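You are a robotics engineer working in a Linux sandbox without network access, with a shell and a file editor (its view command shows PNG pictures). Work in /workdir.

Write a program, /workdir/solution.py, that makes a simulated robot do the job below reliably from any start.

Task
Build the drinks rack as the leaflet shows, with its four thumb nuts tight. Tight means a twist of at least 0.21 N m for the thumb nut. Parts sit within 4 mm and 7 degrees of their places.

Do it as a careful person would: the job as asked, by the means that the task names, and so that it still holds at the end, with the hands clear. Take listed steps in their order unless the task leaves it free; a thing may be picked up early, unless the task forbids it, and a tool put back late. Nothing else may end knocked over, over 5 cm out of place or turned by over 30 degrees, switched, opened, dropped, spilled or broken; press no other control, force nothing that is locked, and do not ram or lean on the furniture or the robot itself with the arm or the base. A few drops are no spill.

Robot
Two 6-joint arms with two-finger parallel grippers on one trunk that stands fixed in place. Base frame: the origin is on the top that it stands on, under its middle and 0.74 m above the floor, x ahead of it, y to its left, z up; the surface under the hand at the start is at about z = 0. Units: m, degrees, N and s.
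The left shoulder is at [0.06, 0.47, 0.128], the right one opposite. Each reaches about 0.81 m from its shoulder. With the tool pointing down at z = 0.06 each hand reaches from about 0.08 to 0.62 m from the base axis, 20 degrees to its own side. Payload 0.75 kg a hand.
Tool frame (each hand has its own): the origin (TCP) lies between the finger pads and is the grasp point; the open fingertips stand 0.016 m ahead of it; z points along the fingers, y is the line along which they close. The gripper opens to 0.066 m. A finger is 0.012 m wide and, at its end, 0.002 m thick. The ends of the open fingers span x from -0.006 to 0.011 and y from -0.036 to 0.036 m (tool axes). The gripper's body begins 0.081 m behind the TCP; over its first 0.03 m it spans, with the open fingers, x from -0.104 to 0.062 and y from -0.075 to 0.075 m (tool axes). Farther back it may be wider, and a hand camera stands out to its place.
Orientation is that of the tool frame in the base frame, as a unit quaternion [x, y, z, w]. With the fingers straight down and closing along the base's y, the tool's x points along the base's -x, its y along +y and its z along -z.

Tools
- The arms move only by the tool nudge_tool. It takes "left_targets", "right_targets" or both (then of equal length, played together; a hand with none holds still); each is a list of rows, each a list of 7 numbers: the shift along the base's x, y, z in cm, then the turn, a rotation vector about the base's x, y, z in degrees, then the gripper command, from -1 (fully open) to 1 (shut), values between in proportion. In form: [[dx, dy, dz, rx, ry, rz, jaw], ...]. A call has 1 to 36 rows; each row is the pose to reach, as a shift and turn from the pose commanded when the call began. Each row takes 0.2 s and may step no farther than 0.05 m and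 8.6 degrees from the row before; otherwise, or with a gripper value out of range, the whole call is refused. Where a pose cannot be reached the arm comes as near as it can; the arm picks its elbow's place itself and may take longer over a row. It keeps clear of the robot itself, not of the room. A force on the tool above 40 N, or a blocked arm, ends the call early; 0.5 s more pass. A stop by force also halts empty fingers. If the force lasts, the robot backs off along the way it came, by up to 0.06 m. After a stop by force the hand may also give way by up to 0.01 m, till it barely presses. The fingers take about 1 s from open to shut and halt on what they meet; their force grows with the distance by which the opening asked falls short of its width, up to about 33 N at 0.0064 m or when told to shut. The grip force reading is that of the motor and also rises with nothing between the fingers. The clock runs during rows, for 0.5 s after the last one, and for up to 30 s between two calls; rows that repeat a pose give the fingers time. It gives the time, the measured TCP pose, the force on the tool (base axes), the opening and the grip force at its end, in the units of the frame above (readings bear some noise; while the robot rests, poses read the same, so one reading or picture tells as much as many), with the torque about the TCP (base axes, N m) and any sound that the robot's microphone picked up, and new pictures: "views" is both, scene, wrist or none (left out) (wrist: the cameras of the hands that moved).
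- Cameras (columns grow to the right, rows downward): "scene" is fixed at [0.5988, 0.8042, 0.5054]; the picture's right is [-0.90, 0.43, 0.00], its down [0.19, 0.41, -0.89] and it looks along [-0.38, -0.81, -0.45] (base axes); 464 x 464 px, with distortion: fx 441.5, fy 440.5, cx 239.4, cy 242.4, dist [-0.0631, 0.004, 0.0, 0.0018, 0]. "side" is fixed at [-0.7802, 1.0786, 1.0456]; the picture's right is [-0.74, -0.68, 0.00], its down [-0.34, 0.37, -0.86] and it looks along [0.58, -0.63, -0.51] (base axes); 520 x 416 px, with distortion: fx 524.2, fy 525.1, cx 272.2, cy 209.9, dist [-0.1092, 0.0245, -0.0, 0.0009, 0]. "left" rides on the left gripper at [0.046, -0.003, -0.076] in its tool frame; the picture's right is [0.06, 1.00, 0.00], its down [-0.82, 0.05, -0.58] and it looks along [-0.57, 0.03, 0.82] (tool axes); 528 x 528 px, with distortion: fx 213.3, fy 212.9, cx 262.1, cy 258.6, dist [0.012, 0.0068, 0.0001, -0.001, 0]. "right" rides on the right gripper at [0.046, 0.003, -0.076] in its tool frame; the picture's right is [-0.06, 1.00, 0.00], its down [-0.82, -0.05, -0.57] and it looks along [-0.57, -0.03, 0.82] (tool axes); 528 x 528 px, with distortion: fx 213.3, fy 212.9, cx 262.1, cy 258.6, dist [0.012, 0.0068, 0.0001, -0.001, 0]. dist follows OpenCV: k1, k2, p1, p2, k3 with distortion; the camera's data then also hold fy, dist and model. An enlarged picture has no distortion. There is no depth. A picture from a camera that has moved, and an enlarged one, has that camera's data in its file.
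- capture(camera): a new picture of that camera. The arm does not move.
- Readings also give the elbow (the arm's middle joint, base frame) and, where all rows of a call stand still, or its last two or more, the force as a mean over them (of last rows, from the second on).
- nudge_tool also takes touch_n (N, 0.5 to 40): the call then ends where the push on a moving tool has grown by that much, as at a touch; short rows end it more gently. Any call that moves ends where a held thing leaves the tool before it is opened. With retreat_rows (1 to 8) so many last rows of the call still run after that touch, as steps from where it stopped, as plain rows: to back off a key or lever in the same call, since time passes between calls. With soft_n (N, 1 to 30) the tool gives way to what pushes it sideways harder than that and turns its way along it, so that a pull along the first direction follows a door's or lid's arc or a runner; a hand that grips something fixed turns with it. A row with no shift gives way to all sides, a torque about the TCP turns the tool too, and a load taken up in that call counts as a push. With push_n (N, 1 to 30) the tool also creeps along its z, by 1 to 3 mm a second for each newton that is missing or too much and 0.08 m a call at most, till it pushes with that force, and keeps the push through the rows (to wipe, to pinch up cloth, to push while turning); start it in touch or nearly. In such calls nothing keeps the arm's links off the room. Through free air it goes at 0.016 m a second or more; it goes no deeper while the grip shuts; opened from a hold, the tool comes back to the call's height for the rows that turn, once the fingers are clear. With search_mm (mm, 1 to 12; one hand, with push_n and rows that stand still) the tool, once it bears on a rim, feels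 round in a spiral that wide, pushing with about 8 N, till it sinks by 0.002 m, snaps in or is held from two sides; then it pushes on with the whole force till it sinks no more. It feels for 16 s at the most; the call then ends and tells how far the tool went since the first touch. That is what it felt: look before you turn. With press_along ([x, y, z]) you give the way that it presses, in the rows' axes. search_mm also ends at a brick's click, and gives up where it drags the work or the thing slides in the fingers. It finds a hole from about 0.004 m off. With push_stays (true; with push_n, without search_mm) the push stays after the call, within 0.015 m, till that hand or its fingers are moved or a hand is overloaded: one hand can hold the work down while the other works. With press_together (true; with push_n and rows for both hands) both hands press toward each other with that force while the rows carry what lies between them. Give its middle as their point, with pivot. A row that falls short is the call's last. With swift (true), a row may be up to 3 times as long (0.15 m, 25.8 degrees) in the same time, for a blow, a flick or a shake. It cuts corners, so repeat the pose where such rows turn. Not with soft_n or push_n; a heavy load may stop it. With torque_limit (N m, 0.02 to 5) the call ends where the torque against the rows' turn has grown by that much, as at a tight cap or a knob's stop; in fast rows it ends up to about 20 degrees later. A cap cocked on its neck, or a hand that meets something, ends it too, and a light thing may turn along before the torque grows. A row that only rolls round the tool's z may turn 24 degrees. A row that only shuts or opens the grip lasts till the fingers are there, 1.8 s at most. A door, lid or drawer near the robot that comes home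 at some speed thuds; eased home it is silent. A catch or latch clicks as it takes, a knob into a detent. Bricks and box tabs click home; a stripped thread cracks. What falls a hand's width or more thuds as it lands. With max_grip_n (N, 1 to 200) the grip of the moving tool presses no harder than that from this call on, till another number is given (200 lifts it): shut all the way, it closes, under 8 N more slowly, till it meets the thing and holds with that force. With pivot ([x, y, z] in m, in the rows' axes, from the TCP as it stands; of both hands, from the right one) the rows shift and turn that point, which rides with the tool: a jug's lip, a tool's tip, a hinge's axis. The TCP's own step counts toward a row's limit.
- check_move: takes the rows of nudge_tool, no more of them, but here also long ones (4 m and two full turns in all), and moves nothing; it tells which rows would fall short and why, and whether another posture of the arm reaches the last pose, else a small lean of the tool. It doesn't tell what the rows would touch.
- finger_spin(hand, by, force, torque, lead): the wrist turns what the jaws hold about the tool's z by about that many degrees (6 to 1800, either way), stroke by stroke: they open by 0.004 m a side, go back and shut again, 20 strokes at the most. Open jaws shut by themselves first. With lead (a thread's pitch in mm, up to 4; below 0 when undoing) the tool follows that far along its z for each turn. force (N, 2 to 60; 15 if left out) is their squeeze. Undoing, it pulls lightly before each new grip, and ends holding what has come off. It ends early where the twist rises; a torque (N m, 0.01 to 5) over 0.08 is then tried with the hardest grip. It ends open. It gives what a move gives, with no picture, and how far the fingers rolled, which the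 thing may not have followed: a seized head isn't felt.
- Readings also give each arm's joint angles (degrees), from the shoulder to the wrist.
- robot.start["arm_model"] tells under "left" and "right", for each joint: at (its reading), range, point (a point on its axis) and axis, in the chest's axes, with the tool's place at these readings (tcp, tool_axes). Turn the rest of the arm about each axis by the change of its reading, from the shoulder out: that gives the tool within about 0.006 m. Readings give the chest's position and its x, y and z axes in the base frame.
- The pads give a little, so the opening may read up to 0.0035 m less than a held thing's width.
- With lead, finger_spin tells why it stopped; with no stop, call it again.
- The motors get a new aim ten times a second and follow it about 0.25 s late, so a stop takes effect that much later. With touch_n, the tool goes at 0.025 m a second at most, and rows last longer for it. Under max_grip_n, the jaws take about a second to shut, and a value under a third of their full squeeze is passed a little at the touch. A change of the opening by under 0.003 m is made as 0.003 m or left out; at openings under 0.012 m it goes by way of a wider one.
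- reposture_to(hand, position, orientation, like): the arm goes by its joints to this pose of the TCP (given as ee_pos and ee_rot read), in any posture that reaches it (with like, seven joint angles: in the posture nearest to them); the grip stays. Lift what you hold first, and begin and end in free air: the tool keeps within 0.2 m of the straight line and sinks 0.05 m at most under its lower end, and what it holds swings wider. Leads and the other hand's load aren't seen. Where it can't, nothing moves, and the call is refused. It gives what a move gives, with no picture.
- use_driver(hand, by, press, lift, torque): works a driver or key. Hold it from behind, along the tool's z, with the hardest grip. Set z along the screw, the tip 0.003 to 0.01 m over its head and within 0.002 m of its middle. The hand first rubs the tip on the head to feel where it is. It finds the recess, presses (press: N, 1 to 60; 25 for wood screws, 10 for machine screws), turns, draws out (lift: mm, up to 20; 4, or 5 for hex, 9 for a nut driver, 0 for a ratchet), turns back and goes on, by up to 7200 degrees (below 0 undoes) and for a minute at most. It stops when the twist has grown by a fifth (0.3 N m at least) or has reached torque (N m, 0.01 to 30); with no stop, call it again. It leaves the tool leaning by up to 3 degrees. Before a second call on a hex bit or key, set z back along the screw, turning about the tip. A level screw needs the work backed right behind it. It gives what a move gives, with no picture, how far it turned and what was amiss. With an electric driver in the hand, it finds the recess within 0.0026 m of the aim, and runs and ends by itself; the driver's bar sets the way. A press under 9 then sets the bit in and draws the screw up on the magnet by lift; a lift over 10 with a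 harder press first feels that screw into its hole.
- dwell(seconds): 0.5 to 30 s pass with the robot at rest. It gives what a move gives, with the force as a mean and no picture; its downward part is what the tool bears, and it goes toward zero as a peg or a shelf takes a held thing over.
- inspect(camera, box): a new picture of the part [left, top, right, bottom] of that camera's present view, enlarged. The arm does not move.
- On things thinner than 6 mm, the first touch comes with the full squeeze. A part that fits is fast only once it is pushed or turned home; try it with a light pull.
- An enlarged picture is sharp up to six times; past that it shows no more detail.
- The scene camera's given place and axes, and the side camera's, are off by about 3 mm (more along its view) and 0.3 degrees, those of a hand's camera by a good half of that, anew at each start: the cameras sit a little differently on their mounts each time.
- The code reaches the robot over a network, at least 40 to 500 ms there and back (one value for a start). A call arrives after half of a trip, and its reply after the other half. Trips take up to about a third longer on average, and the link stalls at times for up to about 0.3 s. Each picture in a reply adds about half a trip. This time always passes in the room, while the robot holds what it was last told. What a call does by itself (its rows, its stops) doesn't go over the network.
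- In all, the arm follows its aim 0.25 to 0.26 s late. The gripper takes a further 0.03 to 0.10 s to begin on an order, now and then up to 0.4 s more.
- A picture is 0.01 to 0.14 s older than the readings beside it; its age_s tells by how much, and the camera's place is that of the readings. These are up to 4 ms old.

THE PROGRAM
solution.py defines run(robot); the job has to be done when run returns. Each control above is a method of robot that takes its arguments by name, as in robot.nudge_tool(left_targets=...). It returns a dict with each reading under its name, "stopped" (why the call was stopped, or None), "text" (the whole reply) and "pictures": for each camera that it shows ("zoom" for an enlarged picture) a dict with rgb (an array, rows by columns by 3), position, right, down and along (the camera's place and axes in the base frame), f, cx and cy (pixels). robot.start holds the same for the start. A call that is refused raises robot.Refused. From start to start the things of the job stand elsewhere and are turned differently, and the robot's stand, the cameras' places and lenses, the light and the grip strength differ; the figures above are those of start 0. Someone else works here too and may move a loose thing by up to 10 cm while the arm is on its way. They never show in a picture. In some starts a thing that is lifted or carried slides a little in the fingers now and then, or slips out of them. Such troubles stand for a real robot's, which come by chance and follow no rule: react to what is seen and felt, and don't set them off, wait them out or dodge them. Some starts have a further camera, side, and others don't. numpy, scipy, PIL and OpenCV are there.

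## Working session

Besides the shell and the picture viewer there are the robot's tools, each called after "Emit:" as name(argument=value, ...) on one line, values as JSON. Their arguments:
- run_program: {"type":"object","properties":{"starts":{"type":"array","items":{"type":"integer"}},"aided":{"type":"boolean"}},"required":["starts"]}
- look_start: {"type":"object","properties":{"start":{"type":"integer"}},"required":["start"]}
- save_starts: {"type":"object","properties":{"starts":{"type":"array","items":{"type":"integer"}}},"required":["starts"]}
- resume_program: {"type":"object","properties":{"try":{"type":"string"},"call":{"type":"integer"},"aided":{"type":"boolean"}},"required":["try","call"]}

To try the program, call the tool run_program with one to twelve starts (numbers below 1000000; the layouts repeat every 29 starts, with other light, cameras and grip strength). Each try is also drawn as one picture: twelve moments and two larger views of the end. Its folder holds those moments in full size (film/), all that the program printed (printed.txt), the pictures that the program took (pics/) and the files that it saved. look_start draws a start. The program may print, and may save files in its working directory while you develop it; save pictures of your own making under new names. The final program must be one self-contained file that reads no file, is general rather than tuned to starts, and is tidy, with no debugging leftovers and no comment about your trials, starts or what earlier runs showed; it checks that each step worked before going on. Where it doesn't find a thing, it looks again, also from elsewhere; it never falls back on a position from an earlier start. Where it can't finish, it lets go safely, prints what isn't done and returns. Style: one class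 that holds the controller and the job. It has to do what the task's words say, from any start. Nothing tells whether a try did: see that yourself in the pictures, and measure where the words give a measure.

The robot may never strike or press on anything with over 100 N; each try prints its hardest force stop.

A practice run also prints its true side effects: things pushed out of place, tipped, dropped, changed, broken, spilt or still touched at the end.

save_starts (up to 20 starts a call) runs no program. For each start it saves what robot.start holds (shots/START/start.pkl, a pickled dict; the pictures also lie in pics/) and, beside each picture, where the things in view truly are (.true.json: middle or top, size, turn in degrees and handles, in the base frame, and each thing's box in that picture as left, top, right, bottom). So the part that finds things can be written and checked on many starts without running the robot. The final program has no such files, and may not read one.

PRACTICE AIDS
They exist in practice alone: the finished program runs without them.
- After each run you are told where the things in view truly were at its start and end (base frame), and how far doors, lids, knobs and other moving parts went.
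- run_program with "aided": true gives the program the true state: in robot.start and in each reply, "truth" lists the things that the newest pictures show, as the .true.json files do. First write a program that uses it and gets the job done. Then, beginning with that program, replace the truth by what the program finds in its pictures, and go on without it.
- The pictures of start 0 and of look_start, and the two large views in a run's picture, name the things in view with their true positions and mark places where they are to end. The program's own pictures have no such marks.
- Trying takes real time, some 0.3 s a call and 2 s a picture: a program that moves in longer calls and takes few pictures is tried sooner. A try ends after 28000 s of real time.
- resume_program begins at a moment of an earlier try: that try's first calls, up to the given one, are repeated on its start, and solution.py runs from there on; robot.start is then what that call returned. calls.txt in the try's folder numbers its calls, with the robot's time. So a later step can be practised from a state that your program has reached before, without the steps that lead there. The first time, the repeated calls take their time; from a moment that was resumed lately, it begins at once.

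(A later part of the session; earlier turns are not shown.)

```bash
cd /workdir; grep -vE "pic[0-9]+ " runs/024_start3/out.txt | cut -c1-220 | head -120
```

```text
 523.9 #0 PLAN nut left tilt 0 0.028 0.1 False [505.79 447.03   0.  ] [371.46  78.21 177.57]
 542.3 #8   lined up [-0.15 -0.2  -0.07  0.1  -0.13  0.07]
 545.4 #10   gripped 0.0263 32.7 [ 0.23  0.07 -0.68  0.08 -0.24  0.04]
 547.9 #13   in hand True [-0.74  0.31 -0.07 -0.27 -0.35  0.38]
 554.8 #16   in hand True [-0.85  0.37  0.11 -0.15 -0.11  0.35]
 559.8 #19   lined up [-0.3  -0.27 -0.66 -0.01 -0.06 -0.22]
 561.2 #20   entered [ 0.63  0.35  1.49 -0.08  0.24  0.23] [5.2, -5.7, 1.6]
 562.9 #21   seated [-0.11  1.19 -2.18  0.37  0.11  0.19] [2.9, -3.6, 1.4]
 562.9 #23   in hand True [-0.61  0.33 -0.15 -0.26 -1.33  0.63]
 562.9 #23   short -1.787219294997422
 569.2 #27   placed True [-0.71  0.09 -1.86 -0.15 -0.85 -0.87]
 581.1 #32   SCREW height 3.96 miss [-0.53 -0.19 -0.01 -0.1  -0.08  0.08] 0.0265
 595.6 #34     roll 289.8 [ 1.98  2.15 -0.66] 0.0263 [0.04, 0.03, 0.08]
 612.0 #41   SCREW height 3.85 miss [ 0.56  1.25  0.24 -0.05  0.16  0.52] 0.0264
 625.1 #43     roll 289.5 [ 3.35  2.79 -0.1 ] 0.0263 [-0.05, -0.09, 0.06]
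 639.3 #48   SCREW height 2.88 miss [ 0.33 -0.24  0.93 -0.39  0.04 -1.82] 0.0268
 654.9 #50     roll 289.7 [3.07 2.33 0.13] 0.0268 [-0.07, -0.14, 0.09]
 669.0 #55   SCREW height 2.25 miss [-0.4  -0.71  0.83 -0.48  0.11 -1.76] 0.0264
 683.7 #57     roll 289.9 [3.65 2.37 0.44] 0.0263 [-0.14, -0.12, 0.04]
 701.1 #65   SCREW height 1.71 miss [ 0.51 -1.5  -2.15  0.02  0.23  0.12] 0.0264
 715.9 #67     roll 289.6 [ 3.74  1.47 -2.5 ] 0.0263 [0.07, -0.08, 0.05]
 733.1 #75   SCREW height 0.6 miss [ 0.75 -0.27 -0.55 -0.11 -0.11 -0.28] 0.0268
 746.3 #77     roll 289.7 [ 3.6   1.77 -0.35] 0.0268 [-0.08, -0.07, 0.09]
 760.4 #82   SCREW height -0.3 miss [-0.64 -0.38 -0.12 -0.15 -0.2  -1.91] 0.0266
 773.5 #84     roll 289.8 [ 1.9   1.65 -0.34] 0.0263 [-0.14, -0.07, 0.06]
 787.8 #89   SCREW height -1.1 miss [-0.73 -1.37  1.04 -0.3  -0.37 -2.06] 0.0265
 796.0 #90   REPLY left stopped in row 24 (left hand): the torque grew by the amount asked; the commanded pose is now the measured one ['stopped in row 24 (left hand): the torque grew by the amount asked; the commanded p
 797.8 #91     roll 135.0 [-2.78  3.18  1.65] 0.0265 [-0.03, 0.04, -0.12]
 806.3 #97   SCREW height -1.45 miss [-0.55  0.34  0.95 -0.08 -0.05  0.28] 0.0268
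 817.3 #98   REPLY left stopped in row 27 (left hand): the torque grew by the amount asked; the commanded pose is now the measured one ['stopped in row 27 (left hand): the torque grew by the amount asked; the commanded p
 819.1 #99     roll 34.3 [-0.46  1.65  1.12] 0.0262 [-0.03, -0.1, -0.08]
 826.5 #103 SAVED 393
 826.5 #103 PLAN nut left tilt 0 0.028 0.0 False [206.71 347.75  -0.04] [260.16  78.61 177.92]
 841.0 #111   lined up [ 0.08 -0.08  0.47 -0.15 -0.25  0.33]
 844.1 #113   gripped 0.0262 32.8 [-1.09  0.52 -0.78  0.02  0.19  0.03]
 846.8 #116   in hand True [-1.49  0.33 -0.54 -0.31 -0.77 -0.26]
 854.8 #119   in hand True [-1.55  0.35 -0.6  -0.34 -0.33 -0.53]
 859.4 #122   lined up [ 0.57  0.56 -1.51 -0.02 -0.07  0.03]
 864.2 #126   lined up [ 0.27  0.25  0.7  -0.02 -0.07  0.05]
 865.7 #127   entered [ 0.43 -0.74  0.09 -0.02 -0.07 -0.04] [0.5, -0.3, 2.6]
 867.4 #128   seated [ 0.21  0.05 -1.81 -0.12 -0.01  0.05] [2.2, -4.4, -0.9]
 867.4 #130   in hand True [-1.45  0.34 -0.77 -0.23 -1.31 -0.59]
 867.4 #130   short -1.5732211805782603
 873.7 #134   placed True [-0.64  0.24 -1.49 -0.96 -0.4   0.31]
 885.5 #139   SCREW height 4.25 miss [ 0.5   0.86 -1.53  0.26 -0.06 -0.04] 0.0263
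 899.4 #141     roll 289.9 [ 3.07  1.5  -1.73] 0.0263 [-0.01, -0.01, 0.04]
 915.6 #148   SCREW height 4.87 miss [ 0.6  -0.4   1.1  -0.29 -0.2   0.16] 0.0268
 928.0 #150     roll 289.5 [ 3.76 -0.12  0.99] 0.0268 [-0.08, 0.07, 0.06]
 943.2 #156   SCREW height 4.32 miss [ 1.66 -0.15 -0.6   0.06 -0.06  0.15] 0.0267
 955.7 #158     roll 289.7 [ 3.5 -0.2 -0.4] 0.0264 [0.0, 0.13, 0.07]
 970.9 #164   SCREW height 3.46 miss [ 0.56  0.31 -0.81  0.23 -0.06  0.02] 0.0263
 983.6 #166     roll 289.6 [ 2.63  1.18 -0.61] 0.0262 [-0.13, 0.06, 0.07]
 999.0 #172   SCREW height 2.78 miss [ 0.94  0.1  -0.17 -0.09 -0.05  0.18] 0.0267
1011.3 #174     roll 289.6 [ 2.25  0.06 -0.31] 0.0266 [-0.11, 0.11, 0.1]
1026.7 #180   SCREW height 1.75 miss [ 0.42  0.6  -0.19 -0.08  0.11  0.22] 0.0268
1039.8 #182     roll 289.6 [ 1.64  0.76 -0.63] 0.0268 [-0.28, 0.13, 0.08]
1055.2 #188   SCREW height 1.23 miss [ 1.05  1.   -1.11  0.09  0.1   0.2 ] 0.0264
1067.9 #190     roll 289.5 [ 1.87  0.86 -0.94] 0.0262 [-0.27, 0.06, 0.07]
1083.2 #196   SCREW height 0.23 miss [ 0.14 -0.6  -0.3   0.07  0.1   0.28] 0.0266
1096.3 #198     roll 289.5 [ 2.07 -0.22 -0.44] 0.0265 [-0.31, 0.13, 0.1]
1110.7 #203   SCREW height -0.65 miss [-0.49 -2.11  0.45 -0.35  0.25 -2.  ] 0.0268
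1118.0 #204   REPLY left stopped in row 16 (left hand): the torque grew by the amount asked; the commanded pose is now the measured one ['stopped in row 16 (left hand): the torque grew by the amount asked; the commanded 
1119.9 #205     roll 88.5 [-4.27  1.88  0.46] 0.0268 [-0.01, -0.1, -0.06]
1128.7 #211   SCREW height -1.07 miss [-0.04 -0.39  0.68 -0.07 -0.1   0.05] 0.0268
1141.7 #212   REPLY left stopped in row 36 (left hand): the torque grew by the amount asked; the commanded pose is now the measured one ['stopped in row 36 (left hand): the torque grew by the amount asked; the commanded 
1143.5 #213     roll 49.8 [-0.47 -2.31  0.92] 0.0261 [-0.08, -0.09, -0.2]
1150.9 #217 SAVED 507
1150.9 #217 PLAN nut right tilt 0 0.028 0.5 False [144.25  98.89  -0.02] [ 370.19 -211.94  178.09]
1171.7 #226   lined up [-0.74 -0.17  0.14  0.14  0.12  0.09]
1174.8 #228   gripped 0.0268 33.1 [ 0.57 -0.45 -0.17 -0.15 -0.09 -0.17]
1177.4 #231   in hand True [-0.75  0.08 -0.08 -0.26 -0.74  0.24]
1189.5 #235   in hand True [-0.74  0.09 -0.18 -0.25 -0.62  0.48]
1194.0 #238   lined up [-0.15 -0.19 -0.06 -0.02  0.23  0.02]
1195.5 #239   entered [ 0.62 -0.    2.14  0.06  0.01 -0.09] [2.0, 1.2, 2.1]
1197.1 #240   seated [ 0.15 -0.29 -0.96 -0.15 -0.07  0.16] [3.0, 2.3, 0.9]
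1197.1 #242   in hand True [-0.56  0.07 -0.41 -0.2  -0.65  0.73]
1197.1 #242   short -0.8357617402137418
1203.5 #246   placed True [ 0.09 -0.54 -1.57  0.36 -0.35 -0.25]
1214.2 #250   SCREW height 4.22 miss [ 1.65  0.77  0.19  0.11 -0.28  0.24] 0.0265
1226.6 #252     roll 289.8 [-1.15  4.5  -0.6 ] 0.0265 [0.03, -0.09, 0.06]
1241.8 #258   SCREW height 3.84 miss [-1.33  0.83 -0.56 -0.17 -0.16  0.13] 0.0261
1255.7 #260     roll 289.6 [-2.22  2.44 -0.94] 0.0261 [-0.03, 0.0, 0.05]
1273.2 #268   SCREW height 3.11 miss [-0.96 -0.41 -0.45 -0.19 -0.06 -0.09] 0.0267
1286.7 #270     roll 289.5 [-1.07  0.9  -0.74] 0.0266 [0.02, -0.06, 0.1]
1301.9 #276   SCREW height 2.37 miss [-0.27 -0.98  0.86 -0.08 -0.05  0.03] 0.0267
1314.7 #278     roll 289.4 [-0.67  0.94  0.4 ] 0.0267 [-0.04, -0.09, 0.03]
1330.0 #284   SCREW height 1.55 miss [ 0.32 -0.31  0.4   0.17 -0.27  0.22] 0.0262
1343.1 #286     roll 289.5 [-1.53  1.25 -0.43] 0.0262 [-0.04, -0.06, 0.05]
1358.5 #292   SCREW height 0.49 miss [-1.5  -0.3  -1.28 -0.08  0.4   0.31] 0.0267
1372.0 #294     roll 289.8 [-1.56  2.18 -1.84] 0.0267 [-0.01, -0.1, 0.1]
1387.2 #300   SCREW height -0.25 miss [ 0.37  0.    0.33 -0.08  0.18 -0.18] 0.0268
1400.8 #302     roll 289.5 [-0.52  2.41 -0.14] 0.0268 [-0.06, -0.21, 0.08]
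1416.0 #308   SCREW height -1.02 miss [-0.95 -0.31 -1.69 -0.31  0.28  0.05] 0.0262
1420.4 #309   REPLY right stopped in row 13 (right hand): the torque grew by the amount asked; the commanded pose is now the measured one ['stopped in row 13 (right hand): the torque grew by the amount asked; the command
1422.2 #310     roll 69.4 [-2.88 -2.31 -1.55] 0.0262 [-0.18, 0.24, -0.07]
1430.5 #315   SCREW height -0.7 miss [ 0.08 -1.   -1.65 -0.11  0.59 -0.13] 0.0268
1438.3 #316     roll 51.2 [-0.33  0.51 -1.92] 0.0267 [0.2, 0.03, 0.11]
1452.4 #324   SCREW height -1.27 miss [ 0.04  0.51 -0.43  0.15 -0.35  0.3 ] 0.0262
1453.8 #325   REPLY right stopped in row 3 (right hand): the torque grew by the amount asked; the commanded pose is now the measured one ['stopped in row 3 (right hand): the torque grew by the amount asked; the commanded
1455.6 #326     roll 3.9 [-0.05  0.4  -0.43] 0.0262 [-0.08, 0.08, -0.11]
1465.6 #331   SCREW height -1.21 miss [ 0.3   0.47 -1.3   0.36  0.22  0.04] 0.0265
1473.5 #332   REPLY right stopped in row 15 (right hand): the torque grew by the amount asked; the commanded pose is now the measured one ['stopped in row 15 (right hand): the torque grew by the amount asked; the command
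1475.4 #333     roll 18.9 [ 0.59  0.55 -1.29] 0.0262 [-0.14, 0.01, -0.13]
1483.0 #337 SAVED 627
1483.0 #337 PLAN nut left tilt 0 0.028 6.1 True [238.04 454.22  -0.04] [140.  -0.   0.]
1498.7 #346   lined up [ 0.15  0.91 -0.35 -0.11  0.05  0.33]
1501.8 #348   gripped 0.0268 32.8 [-0.89  0.49 -0.94 -0.22 -0.04  0.27]
1504.5 #351   in hand True [-1.01  0.33 -0.77 -0.16 -0.2  -0.02]
1529.0 #355   in hand True [-0.9   0.34 -0.85 -0.03  0.04  0.02]
1532.2 #356   entered [-0.52 -0.17  0.71 -0.07  0.08 -0.32] [0.8, 0.3, 1.8]
1533.9 #357   seated [ 0.3   0.19 -1.4   0.22 -0.08 -0.01] [0.1, 0.8, 5.7]
1533.9 #358   in hand True [-0.69  0.33 -1.17  0.22  0.18 -0.11]
1533.9 #358   short -1.0223407857421276
1539.6 #362   placed True [-0.16  0.03 -1.2  -0.72 -0.36 -0.1 ]
1539.6 #362 PLAN nut right tilt 0 0.028 0.0 False [139.84   0.03  -1.2 ] [ 258.49 -210.48  178.36]
1560.3 #370   lined up [ 1.02  0.57 -0.05  0.08  0.09 -0.2 ]
1563.4 #372   gripped 0.0268 32.5 [-0.26  0.97  0.75  0.15  0.4   0.05]
1566.1 #375   in hand True [ 0.08  0.05  0.56 -0.4  -0.74  0.05]
1573.2 #378   in hand True [ 0.06  0.06  0.55 -0.39 -0.61  0.11]
1577.8 #381   lined up [-0.83  0.17 -0.25 -0.11  0.16  0.55]
```

```bash
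cd /workdir; grep -vE "pic[0-9]+ " runs/024_start3/out.txt | cut -c1-130 | tail -n +121 | grep -vE "SCREW|gripped|seated"; grep -c REJECT runs/024_start3/out.txt
```

```text
1582.2 #385   lined up [-0.39 -0.07  0.84  0.01 -0.04  0.14]
1583.6 #386   entered [-0.12  0.18 -1.65 -0.21  0.1   0.03] [-0.2, -0.4, -2.2]
1585.4 #389   in hand True [ 0.09  0.07  0.44 -0.45 -1.71  0.13]
1585.4 #389   short -1.1126965929319776
1591.7 #393   placed True [-0.77 -0.45 -1.93  0.66 -0.1  -0.35]
1615.4 #399     roll 289.7 [-2.26  2.55  0.12] 0.0262 [-0.05, 0.27, 0.06]
1644.8 #408     roll 289.6 [-1.78  2.37 -0.17] 0.0264 [0.0, 0.24, 0.09]
1674.3 #416     roll 289.7 [-1.78  1.05 -0.85] 0.0268 [-0.04, 0.36, 0.04]
1702.6 #424     roll 289.7 [-1.38  2.29  0.34] 0.0262 [-0.06, 0.01, 0.09]
1731.4 #432     roll 289.8 [-1.58  1.97 -1.5 ] 0.0265 [0.07, 0.23, 0.06]
1759.8 #440     roll 289.5 [-1.71  1.14 -0.14] 0.0268 [-0.01, 0.01, 0.06]
1789.9 #449     roll 289.4 [-1.77  0.4  -0.28] 0.0262 [-0.01, 0.12, 0.1]
1811.3 #456   REPLY right stopped in row 17 (right hand): the torque grew by the amount asked; the commanded pose is now the measu
1813.1 #457     roll 94.8 [-1.94 -1.06 -0.94] 0.0266 [-0.11, 0.2, -0.07]
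1828.5 #463     roll 51.0 [-0.7   0.31 -1.2 ] 0.0262 [0.2, 0.07, 0.17]
1842.2 #470   REPLY right stopped in row 3 (right hand): the torque grew by the amount asked; the commanded pose is now the measur
1844.1 #471     roll 5.4 [-1.11  0.13 -1.15] 0.0267 [0.01, -0.01, -0.09]
1860.1 #478   REPLY right stopped in row 12 (right hand): the torque grew by the amount asked; the commanded pose is now the measu
1861.9 #479     roll 14.9 [ 0.07 -0.34 -0.34] 0.0263 [-0.1, -0.05, -0.1]
1869.3 #483 SAVED 773
1869.3 #483 PLAN sign right tilt 10 0.005 0.4 False [ 359.51 -391.82    8.05] [379.98 -67.54 172.4 ]
1875.1 #486   TRUTH sign est-true [ 4.44 -1.76  0.04] yaw -0.1 tilt 0.1 0
1881.1 #490   lined up [-0.19 -0.62  0.16  0.03  0.14 -0.25]
1900.8 #498   TRUTH sign est-true [ 6.71 -2.66 -0.02] yaw -0.2 tilt 0.5 0
1900.8 #498   in hand True [ 0.09 -0.93 -0.45  0.54  0.   -0.08]
1903.4 #500   TRUTH sign est-true [ 6.99 -2.25 -0.64] yaw -0.5 tilt 0.2 0
1903.4 #500   in hand True [ 0.05 -0.95 -1.13  0.61 -0.12  0.08]
1907.8 #503   lined up [ 0.05  0.12  0.27  0.1  -0.04 -0.12]
1909.3 #504   entered [ 0.22  0.29  9.2   0.58 -0.55  0.15] [3.9, 4.6, 1.5]
1909.3 #505   TRUTH sign est-true [ 7.57 -3.53  0.32] yaw -0.4 tilt 1.8 0
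1909.3 #505   in hand True [ 1.07 -1.6  -1.05  1.78  1.05  0.08]
1909.3 #505   short 8.9691224240184
1912.0 #507   TRUTH sign est-true [ 7.4  -2.03 -0.38] yaw -0.1 tilt 1.6 2
1912.0 #507   in hand True [ 0.81 -1.35 -0.99  0.55 -0.05  0.16]
1914.4 #509   TRUTH sign est-true [ 6.66 -2.62 -0.13] yaw 0.0 tilt 0.1 0
1914.4 #509   in hand True [ 0.66 -0.95 -0.55  0.51  0.03  0.1 ]
1918.6 #512   lined up [ 0.01 -0.13  0.31 -0.06 -0.11 -0.05]
1920.1 #513   entered [ 0.65 -0.16  8.72  0.18 -0.36 -0.  ] [4.0, 3.1, 3.9]
1921.9 #515   TRUTH sign est-true [ 6.92 -1.72 -0.25] yaw -0.2 tilt 0.6 0
1921.9 #515   in hand True [ 0.25 -0.74 -0.33  0.46 -0.34  0.08]
1921.9 #515   short 4.3800795282523115
1924.8 #517   TRUTH sign est-true [ 7.06 -2.85 -0.16] yaw -0.4 tilt 0.2 0
1924.8 #517   in hand True [ 0.85 -1.17 -0.46  0.47 -0.04  0.19]
1927.3 #519   TRUTH sign est-true [ 7.02 -3.04  0.08] yaw -0.2 tilt 0.0 0
1927.3 #519   in hand True [ 0.83 -0.8  -0.59  0.38 -0.03  0.17]
1931.6 #522   lined up [-0.04 -0.41  2.34 -0.16 -0.15 -0.02]
1933.3 #523   entered [ 0.04 -0.33  8.74  0.25 -0.22 -0.2 ] [4.6, 4.4, 4.1]
1935.2 #525   TRUTH sign est-true [ 6.4  -1.18 -0.38] yaw -0.2 tilt 0.4 0
1935.2 #525   in hand True [-0.3  -0.86 -0.22  0.31 -0.64 -0.25]
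1935.2 #525   short -0.7434810486693644
1941.5 #529   TRUTH sign est-true [ 6.01 -0.8   0.4 ] yaw -0.2 tilt 0.7 0
1941.5 #529   placed True [ 0.55  0.57  0.04  0.11 -0.69  0.2 ]
1941.5 #529 SAVED 819
1941.5 #529 PLAN divider right tilt 10 0.005 0.4 False [ 249.69 -365.58    8.07] [319.08 -22.92 172.37]
1953.6 #532   TRUTH divider est-true [ 4.5  -1.42  0.08] yaw -0.2 tilt 0.1 0
1959.7 #536   lined up [-0.89 -0.25 -0.03  0.16 -0.02 -0.3 ]
1984.9 #544   TRUTH divider est-true [ 6.26 -0.24  1.11] yaw 1.5 tilt 0.5 1
1984.9 #544   in hand True [-0.72  0.76 -1.12 -1.12 -0.97 -1.02]
1986.9 #546   TRUTH divider est-true [ 6.44 -1.06  0.9 ] yaw 1.4 tilt 0.8 1
1986.9 #546   in hand True [-0.43  0.46 -1.23 -1.45 -1.07 -0.96]
1990.8 #549   lined up [ 0.25  0.35  2.14 -0.11  0.07 -0.05]
1992.5 #550   entered [-0.25  1.12  9.8   1.23 -0.73  0.4 ] [4.8, 7.6, 4.6]
1992.5 #551   TRUTH divider est-true [ 6.15 -1.04  0.03] yaw 1.1 tilt 1.6 1
1992.5 #551   in hand True [-0.08 -0.08 -0.19 -1.26  0.84 -1.06]
1992.5 #551   short 8.713211962950856
1995.1 #553   TRUTH divider est-true [ 6.23 -0.68  0.53] yaw 0.8 tilt 1.9 1
1995.1 #553   in hand True [-0.42  0.51 -0.81 -1.73 -0.78 -1.17]
1997.2 #555   TRUTH divider est-true [ 6.56 -1.07  1.74] yaw 0.5 tilt 0.4 2
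1997.2 #555   in hand True [-0.53  0.38 -1.1  -2.31 -0.71 -0.93]
2001.2 #558   lined up [ 0.77  1.03  2.3   0.41 -0.27  0.07]
2005.6 #562   lined up [-0.43  0.14 -0.1   0.28 -0.15  0.17]
2007.0 #563   entered [-0.18  1.52 10.42  0.87 -0.38  0.1 ] [3.7, 7.0, 3.6]
2007.0 #564   TRUTH divider est-true [ 6.62 -1.01  0.12] yaw 1.1 tilt 1.6 1
2007.0 #564   in hand True [-0.36  0.36 -0.42 -2.23  0.99 -1.42]
2007.0 #564   short 9.821906888062227
2009.6 #566   TRUTH divider est-true [ 6.33 -1.49  0.81] yaw 1.4 tilt 1.8 2
2009.6 #566   in hand True [ 0.18  0.14 -1.15 -2.14 -0.88 -1.21]
2011.7 #568   TRUTH divider est-true [ 6.07 -2.08  1.04] yaw 1.3 tilt 0.8 2
2011.7 #568   in hand True [-0.06 -0.25 -0.26 -2.71 -0.56 -0.72]
2015.8 #571   lined up [-0.82 -0.46 -0.91 -0.32  0.23  0.06]
2020.1 #575   lined up [-0.38  0.38  0.89  0.14 -0.13 -0.01]
2021.6 #576   entered [-0.73  0.84  9.51  0.83 -0.24  0.04] [3.8, 7.5, 3.4]
2021.6 #577   TRUTH divider est-true [ 6.45 -1.01 -0.04] yaw 1.2 tilt 1.2 2
2021.6 #577   in hand True [-0.23  0.33 -0.4  -2.61  0.59 -1.3 ]
2021.6 #577   short 9.656724284461959
2024.2 #579   TRUTH divider est-true [ 6.48 -1.4   1.31] yaw 1.1 tilt 1.4 2
2024.2 #579   in hand True [-0.08 -0.28 -1.38 -2.28 -0.71 -0.95]
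2026.2 #581   TRUTH divider est-true [ 6.1  -1.25  1.25] yaw 1.4 tilt 0.5 2
2026.2 #581   in hand True [-0.13 -0.39 -1.18 -2.71 -0.9  -0.73]
2030.2 #584   lined up [ 0.01 -0.04  0.95  0.14 -0.01  0.11]
2031.6 #585   entered [-0.28  0.84  9.35  0.59 -0.34  0.26] [4.9, 7.9, 4.5]
2031.6 #586   TRUTH divider est-true [ 5.34 -1.62  0.09] yaw 0.8 tilt 1.4 2
2031.6 #586   in hand True [ 0.42 -0.48  0.31 -2.59  0.75 -0.76]
2031.6 #586   short 7.785258466281697
2034.5 #588   TRUTH divider est-true [ 6.36 -1.6   0.84] yaw 0.6 tilt 1.5 3
2034.5 #588   in hand True [ 0.15 -0.32 -1.05 -2.34 -0.66 -0.78]
2036.6 #590   TRUTH divider est-true [ 6.51 -1.23  1.47] yaw 0.4 tilt 0.4 2
2036.6 #590   in hand True [-0.05 -0.31 -0.91 -2.78 -0.88 -0.71]
2040.5 #593   lined up [-0.03  0.23  0.45 -0.02  0.01  0.08]
2041.9 #594   entered [ 0.11  0.67 10.17  0.66 -0.21  0.25] [3.8, 8.7, 4.9]
2041.9 #595   TRUTH divider est-true [ 5.9  -1.67  0.42] yaw 0.8 tilt 1.5 2
2041.9 #595   in hand True [ 0.29 -0.23  0.09 -2.43  0.72 -0.73]
2041.9 #595   short 9.12070833268558
2044.5 #597   TRUTH divider est-true [ 6.4  -1.97  0.78] yaw 0.5 tilt 1.4 2
2044.5 #597   in hand True [-0.19 -0.04 -0.97 -2.43 -0.62 -0.66]
2046.5 #599   TRUTH divider est-true [ 6.18 -2.3   1.03] yaw 0.4 tilt 1.2 2
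2046.5 #599   in hand True [ 0.88 -0.89  3.72 -3.39 -1.02 -0.31]
2050.5 #602   lined up [-0.13  0.42  0.66  0.3  -0.03 -0.12]
2052.0 #603   entered [-0.73  0.67  7.05  0.05  0.1   0.19] [3.9, 8.8, 3.9]
2053.8 #605   TRUTH divider est-true [ 5.09 -1.76  1.26] yaw 0.7 tilt 0.3 3
2053.8 #605   in hand True [ 1.41 -0.85  2.59 -2.96 -1.11 -0.22]
2053.8 #605   short 1.9967154563006184
2060.0 #609   TRUTH divider est-true [ 5.78 -1.48  2.3 ] yaw -0.3 tilt 2.9 5
2060.0 #609   placed True [-0.39  0.31  2.06 -2.88 -0.3   0.12]
2060.0 #609 SAVED 899
2060.0 #609 PLAN divider right tilt 0 0.005 0.1 False [ 249.68 -313.42    8.08] [ 318.6  -109.07  172.34]
2073.0 #612   TRUTH divider est-true [ 4.72 -1.21  0.09] yaw -0.1 tilt 0.1 0
2079.1 #616   lined up [ 0.17  0.45  0.49  0.16 -0.07 -0.15]
2092.6 #623   TRUTH divider est-true [ 5.58 -1.75  0.4 ] yaw -0.7 tilt 0.7 1
2092.6 #623   in hand True [ 0.74  0.09 -0.69  0.12  0.32  0.03]
2097.6 #626   lined up [ 0.63  0.12 -0.37  0.1  -0.12  0.02]
2099.1 #627   entered [-0.64 -0.32  5.93  0.1  -0.   -0.1 ] [4.6, 5.3, 2.2]
2100.9 #630   TRUTH divider est-true [ 6.22 -1.81  1.58] yaw -0.5 tilt 0.3 0
2100.9 #630   in hand True [ 0.4   0.07 -2.47  0.18  0.59  0.07]
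2100.9 #630   short 1.2207085891023373
2107.4 #634   TRUTH divider est-true [ 6.13 -1.71  0.82] yaw -0.4 tilt 0.0 0
2107.4 #634   placed True [-0.24 -0.35  0.48  0.03 -0.02 -0.  ]
2107.4 #634 SAVED 924
2107.4 #634 PLAN red right tilt 30 0.012 2.2 False [454.02 -68.02  -0.11] [254.31  20.13 172.4 ]
2123.3 #637   TRUTH red est-true [ 4.58 -0.83 -0.24] yaw 0.1 tilt 0.3 0
2124.9 #639   TRUTH red est-true [ 4.39 -0.99 -0.33] yaw -0.1 tilt 0.7 0
2129.0 #642   lined up [ 0.22 -0.8  -0.79  0.03  0.   -0.25]
2134.7 #647   TRUTH red est-true [ 5.3  -1.01 -0.27] yaw -0.4 tilt 1.6 0
2134.7 #647   in hand True [-0.96  0.11 -2.48  0.19  0.52  0.26]
2145.3 #651   TRUTH red est-true [ 6.73 -0.   -0.5 ] yaw -0.4 tilt 2.5 1
2145.3 #651   in hand True [-0.81  0.12 -1.91  0.14 -2.19  0.22]
2150.0 #654   lined up [-1.08  0.01  0.79  0.03  0.03  0.26]
2154.5 #658   lined up [-0.36  0.22  0.48 -0.15  0.21  0.22]
2156.0 #659   entered [-0.3   1.17  4.81  0.52 -0.23 -0.06] [2.1, 5.0, 1.7]
2157.6 #662   TRUTH red est-true [ 6.75  0.92 -1.22] yaw -0.1 tilt 1.3 1
2157.6 #662   in hand True [-1.27  0.07 -1.23  0.3  -3.22  0.11]
2157.6 #662   short -0.7027375175075179
2164.0 #666   TRUTH red est-true [ 6.45  1.33 -1.81] yaw -0.7 tilt 0.3 0
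2164.0 #666   placed True [ 0.14  2.34 -2.3   0.23  0.06  0.67]
2164.0 #666 SAVED 956
2164.0 #666 PLAN orange right tilt 0 0.012 0.3 False [ 143.9  -153.1    -0.02] [253.67 -65.95 172.48]
2169.4 #668   TRUTH orange est-true [ 5.41 -0.72 -0.29] yaw 0.1 tilt 0.4 0
2172.0 #670   TRUTH orange est-true [ 4.6  -0.33 -1.01] yaw -0.1 tilt 0.5 0
2175.9 #673   lined up [-0.33 -0.58 -0.41 -0.2   0.07  0.06]
2181.7 #678   TRUTH orange est-true [ 3.89 -0.83 -0.38] yaw -0.2 tilt 0.4 0
2181.7 #678   in hand True [-0.66  0.13 -0.4   0.24 -0.39 -0.08]
2191.6 #682   TRUTH orange est-true [ 6.04 -0.88  0.31] yaw -0.5 tilt 2.0 0
2191.6 #682   in hand True [ 0.84  0.04 -1.94  0.78 -2.55 -0.19]
2196.4 #685   lined up [ 0.48  1.69  1.54  0.4  -0.29 -0.01]
2200.8 #689   lined up [ 0.32 -0.27  0.96  0.07  0.03 -0.09]
2202.2 #690   entered [ 0.32  0.35  2.85  0.24 -0.13 -0.02] [2.7, 6.2, 2.1]
2203.9 #693   TRUTH orange est-true [ 6.01 -0.2  -1.12] yaw -0.6 tilt 1.9 2
2203.9 #693   in hand True [-0.67  0.08 -0.16  0.31 -0.59  0.08]
2203.9 #693   short -1.7143171719525008
2210.3 #697   TRUTH orange est-true [ 5.88 -0.77 -2.77] yaw -0.5 tilt 0.8 0
2210.3 #697   placed True [ 0.02  1.   -3.39 -0.58  0.43 -0.14]
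2210.3 #697 SAVED 987
2210.3 #697 PLAN yellow left tilt 0 0.012 6.0 True [328.9  352.03  -0.13] [140.  -0.   0.]
2219.8 #700   TRUTH yellow est-true [ 7.54 -0.93 -0.67] yaw -0.3 tilt 0.8 0
2222.5 #702   TRUTH yellow est-true [ 7.92 -1.29 -0.93] yaw -0.2 tilt 0.5 0
2226.5 #705   lined up [ 0.22 -0.46  0.1  -0.11 -0.01  0.14]
2232.3 #710   TRUTH yellow est-true [ 7.47 -0.96  0.7 ] yaw 0.6 tilt 2.3 0
2232.3 #710   in hand True [-0.51  0.51 -1.08  0.37  2.19 -0.63]
2245.2 #713   TRUTH yellow est-true [ 6.34 -2.4  -0.35] yaw -0.1 tilt 0.1 2
2245.2 #713   in hand True [-0.41  0.43 -1.22  0.24  1.95 -0.11]
2248.5 #714   entered [-0.62  0.18  1.03  0.16  0.07 -0.15] [-0.4, -0.5, 2.4]
2250.2 #716   TRUTH yellow est-true [ 6.21 -3.26 -1.7 ] yaw -0.2 tilt 1.3 2
2250.2 #716   in hand True [-0.97  0.4  -0.3   0.15  0.45  0.05]
2250.2 #716   short -0.6962817439954971
2256.0 #720   TRUTH yellow est-true [ 6.66 -3.08 -2.47] yaw -0.4 tilt 0.1 0
2256.0 #720   placed True [-0.36 -0.08 -2.47 -0.    0.08 -0.35]
2256.0 #720 PLAN yellow right tilt 0 0.012 0.0 False [139.64  -0.08  -2.47] [ 253.44 -151.9   172.67]
2270.3 #723   TRUTH yellow est-true [ 6.49 -0.08 -2.55] yaw -0.2 tilt 0.2 0
2272.9 #725   TRUTH yellow est-true [ 6.57  0.98 -2.4 ] yaw -0.3 tilt 0.1 0
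2276.9 #728   lined up [ 0.85  0.43 -0.37  0.18  0.01 -0.08]
2282.5 #733   TRUTH yellow est-true [ 6.05  0.11 -0.49] yaw -0.6 tilt 0.3 0
2282.5 #733   in hand True [-0.73  0.08 -1.55  0.04  0.59  0.08]
2288.9 #736   TRUTH yellow est-true [ 6.   -0.25 -1.25] yaw -0.5 tilt 0.3 1
2288.9 #736   in hand True [-0.52  0.12 -1.96  0.06  0.87  0.05]
2293.7 #739   lined up [-0.05  0.5  -0.47  0.11  0.36 -0.12]
2295.1 #740   entered [-0.25  1.2   2.53  0.44  0.19 -0.13] [1.6, 1.5, 0.6]
2296.8 #743   TRUTH yellow est-true [ 5.87 -0.03 -1.33] yaw -0.1 tilt 0.4 1
2296.8 #743   in hand True [-0.82  0.1  -1.51  0.06  0.47  0.03]
2296.8 #743   short -2.0480468622091075
2303.2 #747   TRUTH yellow est-true [ 6.1  -0.14 -3.01] yaw -0.1 tilt 0.6 0
2303.2 #747   placed True [-0.21  0.84 -3.69 -0.43 -0.51  0.23]
2303.2 #747 SAVED 1037
34
```

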